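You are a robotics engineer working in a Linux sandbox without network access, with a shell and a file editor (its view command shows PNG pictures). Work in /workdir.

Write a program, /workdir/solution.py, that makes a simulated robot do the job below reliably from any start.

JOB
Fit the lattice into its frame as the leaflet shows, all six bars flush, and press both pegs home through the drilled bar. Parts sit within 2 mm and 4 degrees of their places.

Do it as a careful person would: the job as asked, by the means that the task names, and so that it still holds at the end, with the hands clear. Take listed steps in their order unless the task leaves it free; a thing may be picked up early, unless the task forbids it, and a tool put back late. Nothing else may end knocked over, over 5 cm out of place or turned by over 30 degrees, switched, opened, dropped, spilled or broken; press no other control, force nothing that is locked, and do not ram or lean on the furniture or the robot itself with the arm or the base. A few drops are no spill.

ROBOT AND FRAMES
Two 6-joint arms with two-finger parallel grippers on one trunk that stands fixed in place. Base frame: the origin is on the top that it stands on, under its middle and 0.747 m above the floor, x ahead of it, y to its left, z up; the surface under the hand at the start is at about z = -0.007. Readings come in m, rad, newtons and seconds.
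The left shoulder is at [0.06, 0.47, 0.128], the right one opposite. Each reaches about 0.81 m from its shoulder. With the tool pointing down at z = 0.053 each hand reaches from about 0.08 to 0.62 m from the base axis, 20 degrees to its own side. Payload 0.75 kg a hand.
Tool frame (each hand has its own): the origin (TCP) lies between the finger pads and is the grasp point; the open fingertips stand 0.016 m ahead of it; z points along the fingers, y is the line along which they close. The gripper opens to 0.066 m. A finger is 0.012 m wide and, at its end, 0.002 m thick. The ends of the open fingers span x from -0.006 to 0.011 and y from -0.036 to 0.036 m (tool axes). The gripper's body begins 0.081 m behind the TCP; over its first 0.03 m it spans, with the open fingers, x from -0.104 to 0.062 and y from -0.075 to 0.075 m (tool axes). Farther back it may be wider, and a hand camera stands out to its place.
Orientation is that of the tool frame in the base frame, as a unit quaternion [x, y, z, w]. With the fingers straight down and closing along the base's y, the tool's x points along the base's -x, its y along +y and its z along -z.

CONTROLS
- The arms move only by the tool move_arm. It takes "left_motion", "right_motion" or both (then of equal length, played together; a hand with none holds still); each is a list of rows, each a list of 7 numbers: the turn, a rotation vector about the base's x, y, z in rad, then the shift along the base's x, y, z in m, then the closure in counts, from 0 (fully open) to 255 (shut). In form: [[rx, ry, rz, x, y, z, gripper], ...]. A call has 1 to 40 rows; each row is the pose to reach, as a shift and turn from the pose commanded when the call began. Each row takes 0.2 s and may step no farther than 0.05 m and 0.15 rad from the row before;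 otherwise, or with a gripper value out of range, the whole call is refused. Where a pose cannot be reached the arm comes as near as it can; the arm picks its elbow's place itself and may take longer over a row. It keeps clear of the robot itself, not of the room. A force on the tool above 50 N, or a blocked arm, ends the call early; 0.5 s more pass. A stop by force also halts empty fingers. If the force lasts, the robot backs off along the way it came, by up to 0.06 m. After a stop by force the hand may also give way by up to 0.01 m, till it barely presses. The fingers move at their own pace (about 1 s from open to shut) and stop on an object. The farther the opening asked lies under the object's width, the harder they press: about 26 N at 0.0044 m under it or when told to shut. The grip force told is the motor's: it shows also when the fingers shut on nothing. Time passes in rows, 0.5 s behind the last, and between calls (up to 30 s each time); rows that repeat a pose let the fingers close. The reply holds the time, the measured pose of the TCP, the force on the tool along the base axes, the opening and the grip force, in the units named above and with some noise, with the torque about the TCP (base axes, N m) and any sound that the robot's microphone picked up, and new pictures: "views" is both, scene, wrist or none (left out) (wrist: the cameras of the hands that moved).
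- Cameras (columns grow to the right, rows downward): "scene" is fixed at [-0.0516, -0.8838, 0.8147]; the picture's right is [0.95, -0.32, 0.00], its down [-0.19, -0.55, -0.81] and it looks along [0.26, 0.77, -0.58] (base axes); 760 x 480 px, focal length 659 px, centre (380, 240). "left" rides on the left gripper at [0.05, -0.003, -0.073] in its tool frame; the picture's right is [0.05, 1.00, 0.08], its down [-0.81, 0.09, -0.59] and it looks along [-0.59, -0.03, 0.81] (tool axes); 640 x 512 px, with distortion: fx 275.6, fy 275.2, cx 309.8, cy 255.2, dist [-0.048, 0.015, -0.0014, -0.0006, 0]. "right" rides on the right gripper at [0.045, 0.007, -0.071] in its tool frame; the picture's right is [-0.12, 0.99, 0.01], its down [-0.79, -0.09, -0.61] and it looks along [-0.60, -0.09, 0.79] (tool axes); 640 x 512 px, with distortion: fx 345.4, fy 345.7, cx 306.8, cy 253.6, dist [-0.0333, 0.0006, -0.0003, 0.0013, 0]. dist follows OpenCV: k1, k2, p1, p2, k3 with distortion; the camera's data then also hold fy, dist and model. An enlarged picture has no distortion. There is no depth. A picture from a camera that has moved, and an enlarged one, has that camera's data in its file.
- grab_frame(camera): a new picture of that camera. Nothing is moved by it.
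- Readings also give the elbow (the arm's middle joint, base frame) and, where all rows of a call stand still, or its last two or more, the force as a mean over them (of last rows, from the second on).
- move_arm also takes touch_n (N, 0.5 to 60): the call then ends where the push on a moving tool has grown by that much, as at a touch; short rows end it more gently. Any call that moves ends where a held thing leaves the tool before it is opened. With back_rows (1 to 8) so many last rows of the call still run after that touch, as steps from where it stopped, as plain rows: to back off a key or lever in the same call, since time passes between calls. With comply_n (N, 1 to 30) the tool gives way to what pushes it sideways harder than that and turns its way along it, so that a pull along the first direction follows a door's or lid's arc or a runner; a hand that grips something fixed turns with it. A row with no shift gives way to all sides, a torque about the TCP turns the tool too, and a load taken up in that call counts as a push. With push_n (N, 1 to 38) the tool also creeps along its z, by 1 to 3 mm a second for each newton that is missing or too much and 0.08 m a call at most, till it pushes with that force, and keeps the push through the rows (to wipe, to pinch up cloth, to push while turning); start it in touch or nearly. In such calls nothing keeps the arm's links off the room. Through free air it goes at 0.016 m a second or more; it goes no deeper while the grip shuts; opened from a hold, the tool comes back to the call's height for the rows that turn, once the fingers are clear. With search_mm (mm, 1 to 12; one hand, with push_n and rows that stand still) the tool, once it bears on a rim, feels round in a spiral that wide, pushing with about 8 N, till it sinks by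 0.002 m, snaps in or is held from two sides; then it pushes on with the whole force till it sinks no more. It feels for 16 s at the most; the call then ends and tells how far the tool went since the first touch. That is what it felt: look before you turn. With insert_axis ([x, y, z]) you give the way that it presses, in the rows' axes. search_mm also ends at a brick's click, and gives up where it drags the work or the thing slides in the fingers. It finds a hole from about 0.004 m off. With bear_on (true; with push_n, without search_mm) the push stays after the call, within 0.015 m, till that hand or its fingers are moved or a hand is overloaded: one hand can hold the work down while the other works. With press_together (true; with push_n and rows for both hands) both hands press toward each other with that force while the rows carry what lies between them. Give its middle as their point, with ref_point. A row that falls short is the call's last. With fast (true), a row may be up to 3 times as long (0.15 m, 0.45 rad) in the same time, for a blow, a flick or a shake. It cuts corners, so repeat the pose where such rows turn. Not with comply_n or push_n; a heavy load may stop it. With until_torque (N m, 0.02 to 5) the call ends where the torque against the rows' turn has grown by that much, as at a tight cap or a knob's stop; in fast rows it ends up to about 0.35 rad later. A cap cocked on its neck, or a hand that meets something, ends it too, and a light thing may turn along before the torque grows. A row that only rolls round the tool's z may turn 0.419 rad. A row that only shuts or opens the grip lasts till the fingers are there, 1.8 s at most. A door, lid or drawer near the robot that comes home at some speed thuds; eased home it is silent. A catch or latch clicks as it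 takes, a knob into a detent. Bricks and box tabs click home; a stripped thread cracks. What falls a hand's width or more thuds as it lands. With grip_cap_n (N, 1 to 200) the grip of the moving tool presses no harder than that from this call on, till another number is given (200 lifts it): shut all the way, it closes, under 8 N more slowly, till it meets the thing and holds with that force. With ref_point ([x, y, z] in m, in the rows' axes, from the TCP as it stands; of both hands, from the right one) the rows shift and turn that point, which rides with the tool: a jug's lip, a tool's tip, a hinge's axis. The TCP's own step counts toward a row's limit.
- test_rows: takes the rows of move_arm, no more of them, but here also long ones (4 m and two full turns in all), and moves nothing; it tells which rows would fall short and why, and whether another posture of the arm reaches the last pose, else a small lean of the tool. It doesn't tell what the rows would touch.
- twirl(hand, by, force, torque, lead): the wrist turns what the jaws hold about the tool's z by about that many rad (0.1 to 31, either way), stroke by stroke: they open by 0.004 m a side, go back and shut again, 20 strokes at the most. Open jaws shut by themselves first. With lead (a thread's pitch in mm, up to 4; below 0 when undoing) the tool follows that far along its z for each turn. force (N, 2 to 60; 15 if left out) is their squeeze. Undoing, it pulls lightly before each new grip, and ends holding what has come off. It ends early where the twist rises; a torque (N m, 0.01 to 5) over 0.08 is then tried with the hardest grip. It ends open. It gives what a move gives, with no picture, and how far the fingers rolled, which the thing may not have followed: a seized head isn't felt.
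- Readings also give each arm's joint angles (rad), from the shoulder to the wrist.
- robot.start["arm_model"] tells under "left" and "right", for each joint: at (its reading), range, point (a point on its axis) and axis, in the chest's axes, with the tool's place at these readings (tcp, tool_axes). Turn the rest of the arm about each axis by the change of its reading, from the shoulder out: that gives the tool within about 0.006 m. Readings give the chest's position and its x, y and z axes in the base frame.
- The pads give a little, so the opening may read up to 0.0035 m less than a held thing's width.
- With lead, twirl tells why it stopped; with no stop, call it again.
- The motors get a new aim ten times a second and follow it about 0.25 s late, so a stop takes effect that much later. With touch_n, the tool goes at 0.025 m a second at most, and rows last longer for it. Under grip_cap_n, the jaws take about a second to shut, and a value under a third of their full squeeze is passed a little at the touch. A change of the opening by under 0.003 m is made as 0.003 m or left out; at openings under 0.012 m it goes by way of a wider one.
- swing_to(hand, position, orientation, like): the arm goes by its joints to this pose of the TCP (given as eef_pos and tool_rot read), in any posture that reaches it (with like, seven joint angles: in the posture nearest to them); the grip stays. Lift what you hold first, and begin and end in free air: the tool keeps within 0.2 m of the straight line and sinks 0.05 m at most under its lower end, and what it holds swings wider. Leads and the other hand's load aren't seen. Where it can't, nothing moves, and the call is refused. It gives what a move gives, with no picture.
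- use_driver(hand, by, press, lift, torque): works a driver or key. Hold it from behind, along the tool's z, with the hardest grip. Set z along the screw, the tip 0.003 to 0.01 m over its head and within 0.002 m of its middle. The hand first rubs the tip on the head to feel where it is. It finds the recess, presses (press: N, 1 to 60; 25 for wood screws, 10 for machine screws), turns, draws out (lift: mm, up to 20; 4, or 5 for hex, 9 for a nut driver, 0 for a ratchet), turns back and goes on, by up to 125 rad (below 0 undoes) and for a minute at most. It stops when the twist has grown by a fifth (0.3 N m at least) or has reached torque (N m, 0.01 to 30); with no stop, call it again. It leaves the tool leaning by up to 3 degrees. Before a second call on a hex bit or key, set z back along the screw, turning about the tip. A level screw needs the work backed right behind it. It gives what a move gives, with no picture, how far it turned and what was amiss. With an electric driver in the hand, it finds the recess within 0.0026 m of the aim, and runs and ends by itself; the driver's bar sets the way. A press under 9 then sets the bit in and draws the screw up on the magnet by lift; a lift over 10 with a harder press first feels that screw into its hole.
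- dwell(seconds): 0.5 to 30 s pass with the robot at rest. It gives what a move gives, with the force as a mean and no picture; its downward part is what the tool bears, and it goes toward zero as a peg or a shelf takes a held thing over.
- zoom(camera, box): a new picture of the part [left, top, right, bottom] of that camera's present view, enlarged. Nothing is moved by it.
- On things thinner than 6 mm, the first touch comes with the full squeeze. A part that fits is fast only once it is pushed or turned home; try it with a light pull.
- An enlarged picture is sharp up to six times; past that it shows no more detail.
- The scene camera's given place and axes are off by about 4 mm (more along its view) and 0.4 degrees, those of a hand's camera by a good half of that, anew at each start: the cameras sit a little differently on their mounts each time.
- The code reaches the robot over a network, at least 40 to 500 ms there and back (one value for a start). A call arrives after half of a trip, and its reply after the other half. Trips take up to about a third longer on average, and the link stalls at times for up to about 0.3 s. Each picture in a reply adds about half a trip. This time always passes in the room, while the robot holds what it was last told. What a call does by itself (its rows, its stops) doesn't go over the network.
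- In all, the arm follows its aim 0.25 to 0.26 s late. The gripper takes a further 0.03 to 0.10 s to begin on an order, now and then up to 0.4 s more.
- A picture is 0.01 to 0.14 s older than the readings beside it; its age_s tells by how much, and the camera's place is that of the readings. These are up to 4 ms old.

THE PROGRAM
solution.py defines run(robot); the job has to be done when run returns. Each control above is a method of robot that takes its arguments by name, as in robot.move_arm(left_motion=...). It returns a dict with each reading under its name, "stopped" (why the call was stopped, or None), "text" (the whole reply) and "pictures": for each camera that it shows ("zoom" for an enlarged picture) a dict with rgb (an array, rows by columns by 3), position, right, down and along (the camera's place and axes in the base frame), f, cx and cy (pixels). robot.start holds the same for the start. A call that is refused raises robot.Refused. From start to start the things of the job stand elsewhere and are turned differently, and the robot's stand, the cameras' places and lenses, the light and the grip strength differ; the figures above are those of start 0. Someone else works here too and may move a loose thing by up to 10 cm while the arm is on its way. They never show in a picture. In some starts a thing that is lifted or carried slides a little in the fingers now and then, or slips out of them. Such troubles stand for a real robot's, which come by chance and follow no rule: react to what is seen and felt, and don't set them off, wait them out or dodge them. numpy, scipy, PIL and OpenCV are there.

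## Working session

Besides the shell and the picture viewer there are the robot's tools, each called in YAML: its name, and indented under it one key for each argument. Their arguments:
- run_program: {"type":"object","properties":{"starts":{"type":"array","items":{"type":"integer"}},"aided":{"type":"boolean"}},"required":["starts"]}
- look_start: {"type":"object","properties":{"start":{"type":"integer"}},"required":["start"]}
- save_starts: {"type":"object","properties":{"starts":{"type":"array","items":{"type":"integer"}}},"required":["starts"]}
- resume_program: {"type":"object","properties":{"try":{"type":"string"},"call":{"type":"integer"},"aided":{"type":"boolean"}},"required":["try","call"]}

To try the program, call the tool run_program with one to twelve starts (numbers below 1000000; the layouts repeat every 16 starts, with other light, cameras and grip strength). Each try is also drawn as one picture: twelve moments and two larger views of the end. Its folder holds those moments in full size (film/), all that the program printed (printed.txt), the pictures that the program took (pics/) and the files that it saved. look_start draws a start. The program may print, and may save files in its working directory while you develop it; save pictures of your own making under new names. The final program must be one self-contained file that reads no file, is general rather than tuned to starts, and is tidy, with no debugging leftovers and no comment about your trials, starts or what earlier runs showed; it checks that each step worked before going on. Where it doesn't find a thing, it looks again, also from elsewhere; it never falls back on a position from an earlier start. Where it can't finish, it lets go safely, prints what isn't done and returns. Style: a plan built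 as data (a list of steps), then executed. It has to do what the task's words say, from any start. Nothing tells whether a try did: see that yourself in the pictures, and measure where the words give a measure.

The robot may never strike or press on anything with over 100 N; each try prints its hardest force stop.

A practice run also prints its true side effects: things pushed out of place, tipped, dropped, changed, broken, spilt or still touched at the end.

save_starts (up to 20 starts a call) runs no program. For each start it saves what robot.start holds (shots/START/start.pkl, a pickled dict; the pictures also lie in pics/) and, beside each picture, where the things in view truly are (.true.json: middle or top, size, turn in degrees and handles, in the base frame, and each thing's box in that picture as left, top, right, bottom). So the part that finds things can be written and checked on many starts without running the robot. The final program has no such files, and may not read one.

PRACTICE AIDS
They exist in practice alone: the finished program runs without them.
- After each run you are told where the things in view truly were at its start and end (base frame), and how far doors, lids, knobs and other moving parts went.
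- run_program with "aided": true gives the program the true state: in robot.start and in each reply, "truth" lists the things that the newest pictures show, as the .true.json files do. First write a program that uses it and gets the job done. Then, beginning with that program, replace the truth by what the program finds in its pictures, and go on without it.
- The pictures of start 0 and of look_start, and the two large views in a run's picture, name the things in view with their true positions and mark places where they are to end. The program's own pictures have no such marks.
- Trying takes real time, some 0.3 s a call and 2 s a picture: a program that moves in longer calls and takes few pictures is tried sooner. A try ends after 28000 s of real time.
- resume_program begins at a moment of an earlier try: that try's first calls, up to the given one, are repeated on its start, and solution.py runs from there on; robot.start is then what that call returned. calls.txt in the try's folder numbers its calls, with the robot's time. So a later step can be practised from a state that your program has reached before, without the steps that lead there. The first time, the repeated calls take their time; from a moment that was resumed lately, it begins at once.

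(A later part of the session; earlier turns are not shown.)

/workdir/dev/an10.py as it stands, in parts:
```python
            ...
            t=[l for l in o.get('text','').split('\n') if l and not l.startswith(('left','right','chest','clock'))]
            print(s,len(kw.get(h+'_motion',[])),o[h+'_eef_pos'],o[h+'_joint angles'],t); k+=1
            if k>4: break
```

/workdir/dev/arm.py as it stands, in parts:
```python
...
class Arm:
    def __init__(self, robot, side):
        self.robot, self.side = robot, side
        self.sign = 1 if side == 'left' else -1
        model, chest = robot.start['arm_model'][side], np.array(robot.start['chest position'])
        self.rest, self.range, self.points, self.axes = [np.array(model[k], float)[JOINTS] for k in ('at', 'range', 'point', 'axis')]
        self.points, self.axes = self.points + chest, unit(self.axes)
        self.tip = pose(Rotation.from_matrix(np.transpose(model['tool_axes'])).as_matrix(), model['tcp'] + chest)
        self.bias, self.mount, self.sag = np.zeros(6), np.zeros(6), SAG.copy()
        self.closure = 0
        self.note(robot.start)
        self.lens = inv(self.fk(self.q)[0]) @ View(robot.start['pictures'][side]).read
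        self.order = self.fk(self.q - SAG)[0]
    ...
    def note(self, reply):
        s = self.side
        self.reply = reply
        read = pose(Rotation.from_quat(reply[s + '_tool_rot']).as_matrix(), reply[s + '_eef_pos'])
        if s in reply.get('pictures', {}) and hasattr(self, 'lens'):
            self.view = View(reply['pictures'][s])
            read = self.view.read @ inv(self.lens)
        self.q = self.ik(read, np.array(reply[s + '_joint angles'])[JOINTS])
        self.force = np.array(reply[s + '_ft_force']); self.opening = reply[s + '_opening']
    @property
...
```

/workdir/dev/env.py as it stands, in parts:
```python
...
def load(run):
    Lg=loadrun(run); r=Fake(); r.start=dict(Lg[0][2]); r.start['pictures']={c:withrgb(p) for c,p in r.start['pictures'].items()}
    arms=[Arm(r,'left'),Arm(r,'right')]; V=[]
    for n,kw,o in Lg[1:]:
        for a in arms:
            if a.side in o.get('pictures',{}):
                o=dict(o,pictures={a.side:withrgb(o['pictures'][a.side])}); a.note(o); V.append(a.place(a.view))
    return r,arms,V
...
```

```bash
mkdir -p /workdir/src && cd /workdir/src && cat > a_geo.py <<'E'
"""Fits a six-bar lattice into its frame and pegs it.

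The hand cameras map the table and calibrate both arms against the frame. Every part is then
measured from close by, picked, measured again in the hand, seated and checked in a picture.
"""
import itertools
from collections import namedtuple

import cv2
import numpy as np
from scipy.spatial.transform import Rotation

# Proportions of the kit, as fractions of the frame's side. The side itself is measured.
WIDTH, HEIGHT, RAIL, SPACING, NOTCH, LAP = 0.0634, 0.0975, 0.0761, 0.229, 0.0652, 0.0768
UPPER_CUT, LOWER_CUT = 0.0483, 0.0499
HOLE_AT, PEG_RADIUS, PEG_LENGTH = 0.462, 0.016, 0.144
BLOCK, PEG_AT, PEG_FOOT = (0.339, 0.153, 0.085), 0.085, 0.0425


class Trouble(Exception):
    """A step did not work out."""


# ---------------------------------------------------------------- poses (4 x 4 matrices)

def turn(vector):
    return cv2.Rodrigues(np.asarray(vector, float))[0]


def turn_of(R):
    return Rotation.from_matrix(R).as_rotvec()


def pose(R, p=(0, 0, 0)):
    T = np.eye(4)
    T[:3, :3], T[:3, 3] = R, p
    return T


def flat(x, y, z, yaw=0.0):
    return pose(turn([0, 0, yaw]), [x, y, z])


def inv(T):
    return pose(T[:3, :3].T, -T[:3, :3].T @ T[:3, 3])


def apply(T, points):
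    return np.asarray(points) @ T[:3, :3].T + T[:3, 3]


def shifted(T, shift):
    return pose(T[:3, :3], T[:3, 3] + shift)


def raised(T, dz):
    return shifted(T, [0, 0, dz])


def nudged(T, step):
    """T after a shift step[:3] and a turn step[3:] about its own origin, both in base axes."""
    return pose(turn(step[3:]) @ T[:3, :3], T[:3, 3] + step[:3])


def gap(A, B):
    """The step that nudges B to A."""
    return np.r_[A[:3, 3] - B[:3, 3], turn_of(A[:3, :3] @ B[:3, :3].T)]


def yaw_of(T):
    return np.arctan2(-T[0, 1], T[1, 1])


def wrap(angle, period=2 * np.pi):
    return (angle + period / 2) % period - period / 2


def norm(v):
    return np.linalg.norm(v, axis=-1)


def unit(v):
    return v / (norm(v)[..., None] + 1e-12)


def hand_turn(yaw, lean=0.0):
    """A hand that points down, its camera looking along yaw, its fingers swung that way by lean."""
    return turn([0, 0, yaw]) @ turn([0, -lean, 0]) @ np.diag([-1.0, 1.0, -1.0])
E
cat > b_vis.py <<'E'


# ---------------------------------------------------------------- seeing

LIGHT = np.array([0.3, 0.35, 0.35])
RED = np.array([1.0, -0.4, -0.6])
WARM = LIGHT + 2 * RED


class View:
    """A picture with its camera model."""

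    def __init__(self, picture):
        self.rgb = np.asarray(picture['rgb'])[..., :3].astype(np.float32)
        axes = np.column_stack([picture['right'], picture['down'], picture['along']])
        self.pose = pose(Rotation.from_matrix(axes).as_matrix(), picture['position'])
        self.focal = np.array([picture['f'], picture.get('fy', picture['f'])])
        self.centre = np.array([picture['cx'], picture['cy']]) - 0.5
        self.dist = np.asarray(picture.get('dist', np.zeros(5)), float)
        self.size = np.array(self.rgb.shape[1::-1])
        self.arm = self.joints = None
        soft = cv2.GaussianBlur(self.rgb, (0, 0), 1.0)
        top = soft.max(2)
        black = (top < 0.36 * np.percentile(top, 75)) & (top - soft.min(2) < 8 + 0.25 * top)
        black = cv2.morphologyEx(black.astype(np.uint8), cv2.MORPH_OPEN, np.ones((7, 7)))
        self.robot_mask = black.astype(np.float32)

    def project(self, points):
        local = apply(inv(self.pose), points)
        depth = np.maximum(local[..., 2], 1e-3)
        x, y = local[..., 0] / depth, local[..., 1] / depth
        k1, k2, p1, p2, k3 = self.dist
        r = np.minimum(x * x + y * y, 3.0)
        k = 1 + r * (k1 + r * (k2 + r * k3))
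        near = r < 3.0
        u = x * k + near * (2 * p1 * x * y + p2 * (r + 2 * x * x))
        v = y * k + near * (2 * p2 * x * y + p1 * (r + 2 * y * y))
        return np.stack([u, v], -1) * self.focal + self.centre

    def sample(self, uv, image=None):
        image = self.rgb if image is None else image
        where = uv.reshape(len(uv), -1, 2).astype(np.float32)
        values = cv2.remap(image, where, None, cv2.INTER_LINEAR, borderMode=cv2.BORDER_REPLICATE)
        return values.reshape(uv.shape[:-1] + image.shape[2:])

    def shows(self, uv):
        """Which pixels lie in the picture and are not covered by the robot."""
        return ((uv > 2) & (uv < self.size - 3)).all(-1) & (self.sample(uv, self.robot_mask) < 0.3)


class Timber:
    """A box with box-shaped cuts. Its top stands out from its surroundings by the tint."""

    def __init__(self, size, cuts, tint):
        self.half, self.tint = np.array(size) / 2, tint
        cuts = np.clip(np.reshape(cuts, (-1, 2, 3)), -self.half, self.half)
        ticks = [np.unique(np.r_[-h, h, cuts[..., a].ravel()].round(9)) for a, h in enumerate(self.half)]
        middles = np.stack(np.meshgrid(*[(t[1:] + t[:-1]) / 2 for t in ticks], indexing='ij'), -1)
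        solid = np.ones(middles.shape[:3], bool)
        for low, high in cuts:
            solid &= ~((middles > low) & (middles < high)).all(-1)
        self.boxes = np.array([[[ticks[a][cell[a] + e] for a in range(3)] for e in (0, 1)]
                               for cell in np.argwhere(solid)])
        rows, axis = [], np.eye(3)
        for a, b, c in ((0, 1, 2), (1, 2, 0), (2, 0, 1)):
            cells = np.pad(solid, 1).transpose(a, b, c)
            for i, j, k in np.ndindex(len(ticks[a]) - 1, len(ticks[b]), len(ticks[c])):
                around = cells[i + 1, j:j + 2, k:k + 2]
                if around.sum() != 1:
                    continue
                out_b, out_c = 1 - 2 * np.argwhere(around)[0]
                low, high = ticks[a][i:i + 2]
                count = max(1, round((high - low) / 0.003))
                for s in low + (np.arange(count) + 0.5) * (high - low) / count:
                    point = s * axis[a] + ticks[b][j] * axis[b] + ticks[c][k] * axis[c]
                    rows.append([point, axis[a], out_b * axis[b], out_c * axis[c]])
        self.rim = np.array(rows).transpose(1, 0, 2)

    def hides(self, T, view, points):
        """Which of the points this piece covers in the view."""
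        points = apply(inv(T), points)
        ray = apply(inv(T), view.pose[:3, 3]) - points
        scale = norm(ray)[:, None] / np.where(np.abs(ray) < 1e-9, 1e-9, ray)
        enter, leave = 0.0003, norm(ray)[:, None]
        for a in range(3):
            t0, t1 = [(self.boxes[None, :, e, a] - points[:, a, None]) * scale[:, a, None] for e in (0, 1)]
            enter, leave = np.maximum(enter, np.minimum(t0, t1)), np.minimum(leave, np.maximum(t0, t1))
        return (leave > enter).any(1)

    def edges(self, T, view):
        """Edge points that face the camera, each with its direction, its inner side and its tint."""
        points, along, one, two = self.rim @ T[:3, :3].T
        points = points + T[:3, 3]
        ray = unit(view.pose[:3, 3] - points)
        a, b = (ray * one).sum(1), (ray * two).sum(1)
        swap = (b + 2 * (two[:, 2] > 0.7) * (b > 0) > a + 2 * (one[:, 2] > 0.7) * (a > 0))[:, None]
        face, inward = np.where(swap, two, one), -np.where(swap, one, two)
        top = face[:, 2] > 0.7
        keep = (np.maximum(a, b) > 0.12) & (inward[:, 2] < 0.7) & ~self.hides(T, view, points)
        return points[keep], along[keep], inward[keep], np.outer(top[keep], self.tint)


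class Dowel:
    """A dark cylinder along its z axis."""

    def __init__(self, radius, length):
        self.half = np.array([radius, radius, length / 2])

    def edges(self, T, view):
        radius, _, half = self.half
        eye = apply(inv(T), view.pose[:3, 3])
        rows = [[[0, s * radius, z], [0, 0, 1], [0, -s, 0]]
                for s in (-1, 1) for z in np.linspace(-0.85, 0.85, 14) * half]
        for end, a in itertools.product((-1, 1), np.linspace(-1, 1, 7)):
            x, y = np.cos(a) * np.sign(half - end * eye[2]), np.sin(a)
            rows.append([[radius * x, radius * y, end * (half - 0.0004)], [-y, x, 0], [0, 0, -end]])
        facing = T @ flat(0, 0, 0, np.arctan2(eye[1], eye[0]))
        points, along, inward = np.array(rows).transpose(1, 0, 2) @ facing[:3, :3].T
        return points + T[:3, 3], along, inward, np.tile(-LIGHT, (len(points), 1))


def make_shape(kind, side):
    """The model of one kind of part, for a frame of this side."""
    top, half = HEIGHT / 2, NOTCH / 2
    lines = (-SPACING, 0, SPACING)
    from_above = [[(x - half, -1, top - UPPER_CUT), (x + half, 1, 1)] for x in lines]
    from_below = [[(x - half, -1, -1), (x + half, 1, LOWER_CUT - top)] for x in lines]
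    laps = [[(x - LAP, -1, -1), (x + LAP, 1, LOWER_CUT - top)] for x in (-0.5, 0.5)]
    if kind == 'peg':
        return Dowel(PEG_RADIUS * side, PEG_LENGTH * side)
    if kind == 'frame':
        window = [[(RAIL - 0.5, RAIL - 0.5, -1), (0.5 - RAIL, 0.5 - RAIL, 1)]]
        size, cuts = (1, 1, HEIGHT), window + from_above + np.array(from_above)[..., [1, 0, 2]].tolist()
    elif kind == 'block':
        size, cuts = BLOCK, []
    else:
        size, cuts = (1, WIDTH, HEIGHT), laps + (from_above if kind == 'pale' else from_below)
    return Timber(np.array(size) * side, np.array(cuts) * side, LIGHT if kind in ('frame', 'pale') else WARM)


Fit = namedtuple('Fit', 'pose support count cov')


def edge_hits(view, uv, tangent, normal, tint, reach):
    """The three strongest colour steps across each edge point: offsets in pixels, and strengths."""
    step = 0.5 if reach < 8 else 1.0
    s = np.arange(-np.ceil(reach) - 2, np.ceil(reach) + 2.01, step)
    line = uv[:, None] + s[:, None] * normal[:, None]
    profile = view.sample(line[:, :, None] + np.linspace(-1, 1, 5)[:, None] * tangent[:, None, None]).mean(2)
    x = np.arange(-2, 2.01, step)
    kernel = x * np.exp(-x * x)
    slope = cv2.filter2D(profile, -1, kernel[None] / (kernel @ x), borderType=cv2.BORDER_REPLICATE)
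    size = np.sqrt((slope * slope).mean(2) + 2 * slope.var(2))
    fitting = ((slope / (profile + 12) * tint[:, None]).sum(2) >= 0) & view.shows(line + 2 * normal[:, None])
    a, b, c = size[:, :-2], size[:, 1:-1], size[:, 2:]
    peaks = np.where((b > a) & (b >= c) & (b > 2.5) & (np.abs(s[1:-1]) <= reach) & fitting[:, 1:-1], b, 0)
    offsets = s[1:-1] + step * 0.5 * (a - c) / np.minimum(a - 2 * b + c, -1e-6)
    best = np.argsort(-peaks, 1)[:, :3]
    strength = np.take_along_axis(peaks, best, 1)
    strength *= strength > 0.25 * strength[:, :1]
    return np.where(strength > 0, np.take_along_axis(offsets, best, 1), 0), strength


def edge_evidence(shape, T, view, others, reach):
    """For each edge point in view: its motion with the pose, nearby hits, and its search range."""
    points, along, inward, tint = shape.edges(T, view)
    uv = view.project(points)
    keep = ((uv > 2) & (uv < view.size - 3)).all(1)
    for other, place in others:
        keep &= ~other.hides(place, view, points + 0.0004 * (unit(view.pose[:3, 3] - points) - inward) - [0, 0, 0.0008])
    if keep.sum() < 3:
        return None
    points, along, inward, tint, uv = [x[keep] for x in (points, along, inward, tint, uv)]
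    tangent = view.project(points + 0.0009 * along) - uv
    normal = unit(tangent[:, ::-1] * [1, -1])
    normal *= np.sign(((view.project(points + 0.001 * inward) - uv) * normal).sum(1) + 1e-9)[:, None]
    motion = np.stack([((view.project(points + 1e-5 * e) - uv) * normal).sum(1) / 1e-5 for e in np.eye(3)], 1)
    ranges = np.maximum(reach * norm(motion), 1.8)
    offsets, strength = edge_hits(view, uv, tangent, normal, tint, np.percentile(ranges, 80))
    motion = np.c_[motion, np.cross(points - T[:3, 3], motion)]
    return motion, offsets, strength / (strength + 6), ranges, view.shows(uv + 2 * normal)


def fit(shape, T, views, spread, others=(), reach=0.004):
    """Lays the shape's edges onto the pictures' edges.

    spread is how far the pose may be off, in the shape's own axes; others are the (shape, pose)
    pairs that may cover it. The support is the share of its visible edge points that were found.
    """
    first, axes = T, np.kron(np.eye(2), T[:3, :3])
    prior = axes @ np.diag(np.asarray(spread, float) ** -2) @ axes.T
    for width in [w for w in (0.008, 0.008, 0.006, 0.004, 0.003, 0.002, 0.001, 0.001) if w <= reach]:
        evidence = [e for e in (edge_evidence(shape, T, view, others, width) for view in views) if e]
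        if not evidence:
            return Fit(T, 0.0, 0, np.linalg.inv(prior))
        motion, offsets, trust, ranges, shown = [np.concatenate(x) for x in zip(*evidence)]
        step, pull, index = np.zeros(6), prior @ gap(first, T), np.arange(len(motion))
        for share in (0.6, 0.5, 0.4, 0.3, 0.3, 0.3):
            sigma = share * ranges
            likely = trust * np.exp(-0.5 * ((offsets - (motion @ step)[:, None]) / sigma[:, None]) ** 2)
            weight = likely.max(1) / (2 * sigma) ** 2
            information = motion.T @ (motion * weight[:, None]) + prior
            step = np.linalg.solve(information, motion.T @ (weight * offsets[index, likely.argmax(1)]) + pull)
        T = nudged(T, step)
    found = likely.max(1) > 0.1
    return Fit(T, found.sum() / max((shown | found).sum(), 8), found.sum(), np.linalg.inv(information))


def darkness(views, point, radius, cover=None):
    """How much darker a spot on a level face is than the wood round it: near 1 for a hole."""
    ring = np.array([[np.cos(a), np.sin(a), 0] for a in np.arange(8) * np.pi / 4]) * radius
    values = []
    for view in views:
        uv = view.project(point + np.array([0.4 * ring, 1.6 * ring]))
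        steep = unit(view.pose[:3, 3] - point)[2] > 0.75
        if steep and view.shows(uv[1]).all() and not (cover and cover[0].hides(cover[1], view, point[None])[0]):
            inner, outer = np.median(view.sample(uv)[..., 0], axis=1)
            values.append(1 - inner / max(inner, outer, 1))
    return np.mean(values) if values else 0.0


class Chart:
    """Pictures laid onto a level plane, as if seen from straight above."""
    CELL = 0.002

    def __init__(self, views, z, low, high):
        self.z, self.low, self.layers = z, low, []
        x, y = [np.arange(a, b, self.CELL) for a, b in zip(low, high)]
        grid = np.stack(np.broadcast_arrays(x[None], y[:, None], z), -1)
        for view in views:
            uv = view.project(grid)
            shown = cv2.erode(view.shows(uv).astype(np.uint8), np.ones((5, 5)))
            weight = shown * unit(view.pose[:3, 3] - grid)[..., 2] ** 8
            self.layers.append((cv2.GaussianBlur(np.log(view.sample(uv) + 12), (0, 0), 0.9), weight))

    def inflow(self, tint):
        """Summed over a patch, this tells how steadily the tint grows across the patch's outline."""
        total = 0
        for colour, weight in self.layers:
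            dy, dx = np.gradient(colour @ tint)
            size = np.hypot(dx, dy) + 0.04
            total = total - weight * (np.gradient(dx / size, axis=1) + np.gradient(dy / size, axis=0))
        return (total / (0.02 + sum(weight for _, weight in self.layers))).astype(np.float32)

    def matches(self, shape, count, span=180):
        """The (score, pose) pairs where the outline of the shape's top fits best."""
        r = int(norm(shape.half[:2]) / self.CELL) + 2
        stencil = np.zeros((8 * r + 1, 8 * r + 1), np.float32)
        tops = shape.boxes[shape.boxes[:, 1, 2] > shape.half[2] - 1e-6]
        for (x0, y0, _), (x1, y1, _) in np.round(tops / self.CELL * 4 + 4 * r + 0.5).astype(int):
            stencil[y0:y1, x0:x1] = 1
        outline = sum(np.abs(np.diff(stencil, axis=a)).sum() for a in (0, 1)) / 4
        stencil, inflow = cv2.blur(stencil, (5, 5)) / outline, self.inflow(shape.tint)
        best, yaws = np.full_like(inflow, -1), np.zeros_like(inflow)
        for degrees in range(-span // 2, span // 2, 2):
            warp = cv2.getRotationMatrix2D((4 * r, 4 * r), -degrees, 0.25) - [0, 0, 3 * r]
            kernel = cv2.warpAffine(stencil, warp, (2 * r + 1, 2 * r + 1))
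            score = cv2.filter2D(inflow, -1, kernel, borderType=cv2.BORDER_CONSTANT)
            yaws[score > best] = np.radians(degrees)
            best = np.maximum(best, score)
        rows, columns = np.indices(best.shape) * self.CELL
        places, found = columns + self.low[0] + 1j * (rows + self.low[1]), []
        for _ in range(count):
            j = np.unravel_index(best.argmax(), best.shape)
            found.append((best[j], flat(places[j].real, places[j].imag, self.z - shape.half[2], yaws[j])))
            away = (places - places[j]) * np.exp(-1j * yaws[j])
            best[(np.abs(away.real) < shape.half[0]) & (np.abs(away.imag) < 1.5 * shape.half[1])] = -1
        return found
E
cat > c_arm.py <<'E'


# ---------------------------------------------------------------- the arms

JOINTS = [0, 1, 3, 4, 5, 6]
SAG = np.array([0, 0.014, 0.02, 0, -0.004, 0])  # where the soft joints rest, against their command
DRAG = np.array([0.004, 0.012, 0.010, 0.003, 0.004, 0.004])  # how far friction holds them back
FULL_OPENING, HAND_LENGTH, FINGERTIP = 0.066, 0.2, 0.016
EASY_REACH, FULL_REACH = 0.52, 0.597  # from the shoulder to the wrist


class Arm:
    """One arm: its calibrated kinematics, and moves that allow for its sag and friction."""

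    def __init__(self, robot, name):
        self.robot, self.name, self.sign = robot, name, 1 if name == 'left' else -1
        start = robot.start
        model, chest = start['arm_model'][name], np.array(start['chest position'])
        self.rest, self.range, points, axes = [np.array(model[key], float)[JOINTS]
                                               for key in ('at', 'range', 'point', 'axis')]
        self.points, self.axes = points + chest, unit(axes)
        self.shoulder = self.points[1]
        self.tip = pose(Rotation.from_matrix(np.transpose(model['tool_axes'])).as_matrix(), model['tcp'] + chest)
        self.bias, self.mount, self.sag = np.zeros(6), np.zeros(6), SAG.copy()
        self.lens = inv(self.read_pose(start)) @ View(start['pictures'][name]).pose
        self.jaws = FULL_OPENING
        self.note(start)
        self.command = self.forward(self.joints - SAG)[0]

    def read_pose(self, reply):
        return pose(Rotation.from_quat(reply[self.name + '_tool_rot']).as_matrix(), reply[self.name + '_eef_pos'])

    def note(self, reply):
        """Takes in the readings of a reply, and its picture if it has one."""
        picture = reply.get('pictures', {}).get(self.name)
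        self.view = View(picture) if picture else None
        read = self.view.pose @ inv(self.lens) if picture else self.read_pose(reply)
        self.joints = self.inverse(read, np.array(reply[self.name + '_joint angles'])[JOINTS])
        self.opening = reply[self.name + '_opening']
        if picture:
            self.view.arm, self.view.joints, self.view.pose = self, self.joints, self.camera(self.joints)[0]

    @property
    def tool(self):
        return self.forward(self.joints + self.bias)[0]

    def forward(self, joints):
        """The tool's pose at these joint angles, and how it moves with each."""
        R, t, axes, points = np.eye(3), np.zeros(3), [], []
        for axis, point, angle in zip(self.axes, self.points, joints - self.rest):
            axes.append(R @ axis)
            points.append(R @ point + t)
            R = R @ turn(axis * angle)
            t = points[-1] - R @ point
        T = pose(R, t) @ self.tip
        return T, np.hstack([np.cross(axes, T[:3, 3] - points), axes]).T

    def camera(self, joints):
        """The camera's true pose at these readings, and how it moves with bias and mount."""
        T, motion = self.forward(joints + self.bias)
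        C = T @ nudged(self.lens, self.mount)
        motion[:3] += np.cross(motion[3:].T, C[:3, 3] - T[:3, 3]).T
        return C, np.hstack([motion, np.kron(np.eye(2), T[:3, :3])])

    def wrist(self, T):
        """From the shoulder to the wrist."""
        return T[:3, 3] - HAND_LENGTH * T[:3, 2] - self.shoulder

    def bearings(self, T):
        """The way the arm points, and how far the hand is twisted against that."""
        x, y, _ = self.wrist(T)
        return np.arctan2(y, x), wrap(yaw_of(T) - np.arctan2(y, x))

    def inverse(self, T, joints=None):
        wrist = self.wrist(T)
        T = shifted(T, unit(wrist) * min(0, FULL_REACH + 0.006 - norm(wrist)))
        if joints is None:
            bearing, twist = self.bearings(T)
            bend = np.arccos(min(norm(wrist) / (FULL_REACH + 0.009), 0.98))
            slope, dip = np.arccos(unit(wrist)[2]), np.arctan2(T[:2, 2] @ unit(wrist[:2]), -T[2, 2])
            joints = np.array([-self.sign * bearing, slope - bend - 0.2, 2 * bend + 0.2, 0,
                               max(np.pi - dip - slope - bend, 0.4), self.sign * twist])
        for _ in range(25):
            reached, motion = self.forward(joints)
            step = np.linalg.solve(motion.T @ motion + 1e-6 * np.eye(6), motion.T @ gap(T, reached))
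            joints = joints + step * 0.3 / max(np.abs(step).max(), 0.3)
            joints[2] = max(joints[2], 0.25)
            if np.abs(step).max() < 1e-3:
                break
        return joints

    def strain(self, T):
        """How awkward a pose is for this arm; infinite where it is out of reach."""
        reach = norm(self.wrist(T))
        if reach > FULL_REACH or norm(self.wrist(T)[:2]) < 0.12:
            return np.inf
        joints = self.inverse(T)
        if joints[4] < 0.3 or (joints < self.range[:, 0] + 0.12).any() or (joints > self.range[:, 1] - 0.12).any():
            return np.inf
        return (max(0, reach - EASY_REACH) / 0.06) ** 3 + (joints[5] / 3) ** 2 + 4 * max(0, 0.8 - joints[4]) ** 2

    def line(self, A, B, step):
        """Poses on the straight way from A to B, the hand twisting the way that the wrist allows."""
        a, b = sum(self.bearings(A)), sum(self.bearings(B))
        lean = turn([0, 0, -a]) @ A[:3, :3]
        tilt = turn_of(turn([0, 0, -b]) @ B[:3, :3] @ lean.T)
        shift = B[:3, 3] - A[:3, 3]
        count = int(max(norm(shift), np.hypot(b - a, norm(tilt)) / 3.5) / step) + 1
        return [pose(turn([0, 0, a + (b - a) * s]) @ turn(tilt * s) @ lean, A[:3, 3] + shift * s)
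                for s in np.arange(1, count + 1) / count]

    def play(self, commands, **options):
        """Sends commanded poses as rows, split so as to keep within the limits of a row and a call."""
        commands = list(commands)
        closure = float(np.clip(255 * (1 - self.jaws / FULL_OPENING), 0, 255))
        while commands:
            rows, last = [], self.command
            while commands and len(rows) < 40 and norm(gap(last, self.command)[3:]) < 2.8:
                step = gap(commands[0], last)
                parts = np.ceil(max(norm(step[:3]) / 0.048, norm(step[3:]) / 0.13))
                last = nudged(last, step / parts) if parts > 1 else commands.pop(0)
                rows.append(np.roll(gap(last, self.command), 3).tolist() + [closure])
            reply = self.robot.move_arm(**{self.name + '_motion': rows}, **({} if commands else options))
            self.command = last
            self.note(reply)
            if reply['stopped']:
                self.sag, self.command = SAG.copy(), self.forward(self.joints - SAG)[0]
                raise Trouble(f"the {self.name} arm stopped: {reply['stopped']}")

    def go(self, *goals, step=0.03, touching=False, look=False):
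        """Moves through true tool poses. In free air it learns the joints' sag from where they end."""
        joints = self.joints + self.bias
        lead = np.clip((self.inverse(self.command, self.joints) - self.joints + self.sag) / DRAG, -1, 1)
        travel, commands = np.zeros(6), []
        for A, B in zip((self.tool,) + goals, goals):
            for T in self.line(A, B, step):
                change = self.inverse(T, joints) - joints
                joints = joints + change
                lead, travel = np.clip(lead + change / 0.001, -1, 1), np.clip(travel + change / 0.005, -1, 1)
                aim = joints - self.bias - self.sag + DRAG * lead
                commands.append(self.forward(aim)[0])
        self.play(commands + commands[-1:] * (2 * look), **({'views': 'wrist'} if look else {}))
        if not touching:
            lag = self.joints - aim
            self.sag = np.where(np.abs(travel) > 0.99, lag + DRAG * travel, np.clip(self.sag, lag - DRAG, lag + DRAG))
            if np.abs(self.sag - SAG).max() > 0.15:
                self.sag, self.command = SAG.copy(), self.forward(self.joints - SAG)[0]
        return self.view

    def grip(self, opening):
        self.jaws = opening
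        self.play([self.command] * 2)


def calibrate(arms, sightings, frame, side):
    """Finds the joints' and cameras' offsets, with the frame's pose and side, from sightings of it.

    A sighting holds a view, the frame's pose in that camera for a side of 1, and its covariance.
    """
    spread = np.r_[np.tile([0.03] * 6 + [0.003] * 3 + [0.004] * 3, 2), np.ones(5)]
    wobble = np.diag([0.0005 ** 2] * 3 + [0.002 ** 2] * 3)
    for _ in range(5):
        offsets = np.concatenate([np.r_[arm.bias, arm.mount] for arm in arms] + [np.zeros(5)])
        information, pull = np.diag(spread ** -2), -offsets / spread ** 2
        for view, seen, cov in sightings:
            camera, camera_motion = view.arm.camera(view.joints)
            T = camera @ pose(seen[:3, :3], seen[:3, 3] * side)
            ray, lever, motion = T[:3, 3] - camera[:3, 3], np.eye(6), np.zeros((6, 29))
            lever[:3, 3:] = np.cross(np.eye(3), ray).T
            first = 12 * arms.index(view.arm)
            motion[:, first:first + 12] = lever @ camera_motion
            motion[[0, 1, 2, 5], [24, 25, 26, 27]] = -1
            motion[:3, 28] = ray
            error, weight = gap(T, frame), np.linalg.inv(cov + lever @ wobble @ lever.T)
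            weight /= 1 + error @ weight @ error / 20
            information += motion.T @ weight @ motion
            pull -= motion.T @ weight @ error
        step = np.linalg.solve(information, pull)
        for arm, part in zip(arms, step[:24].reshape(2, 2, 6)):
            arm.bias, arm.mount = arm.bias + part[0], arm.mount + part[1]
        frame, side = nudged(frame, np.r_[step[24:27], 0, 0, step[27]]), side * (1 + step[28])
    return frame, side
E
cd /workdir; python3 - <<'E'
import pickle
L=pickle.load(open('runs/008_start7/log.pkl','rb'))
for n,kw,o in L[10:18]:
    if 'left_motion' in kw: print(kw['left_motion'][-1][6],o['left_opening'],o['left_gripper_force'],o['clock'])
s=set()
for n,kw,o in L:
    s|={l for l in o.get('text','').split('\n') if l and not l.startswith(('left','right','chest','clock'))}
print([x[:200] for x in s if 'png' not in x][:10])
E
```

```text
0 0.066 0.1 28.9
120 0.035 0.1 34.1
120 0.035 0.1 36.0
120 0.035 0.0 37.0
120 0.035 0.0 37.9
255.0 0.015 33.1 39.4
255.0 0.015 33.2 41.7
255.0 0.015 33.1 42.6
['1.93 times; it has an f, cx and cy of its own', '1.83 times; it has an f, cx and cy of its own', '1.95 times; it has an f, cx and cy of its own', '1.90 times; it has an f, cx and cy of its own', '1.86 times; it has an f, cx and cy of its own', '1.84 times; it has an f, cx and cy of its own', '1.92 times; it has an f, cx and cy of its own', '1.94 times; it has an f, cx and cy of its own', '1.91 times; it has an f, cx and cy of its own', '1.87 times; it has an f, cx and cy of its own']
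```

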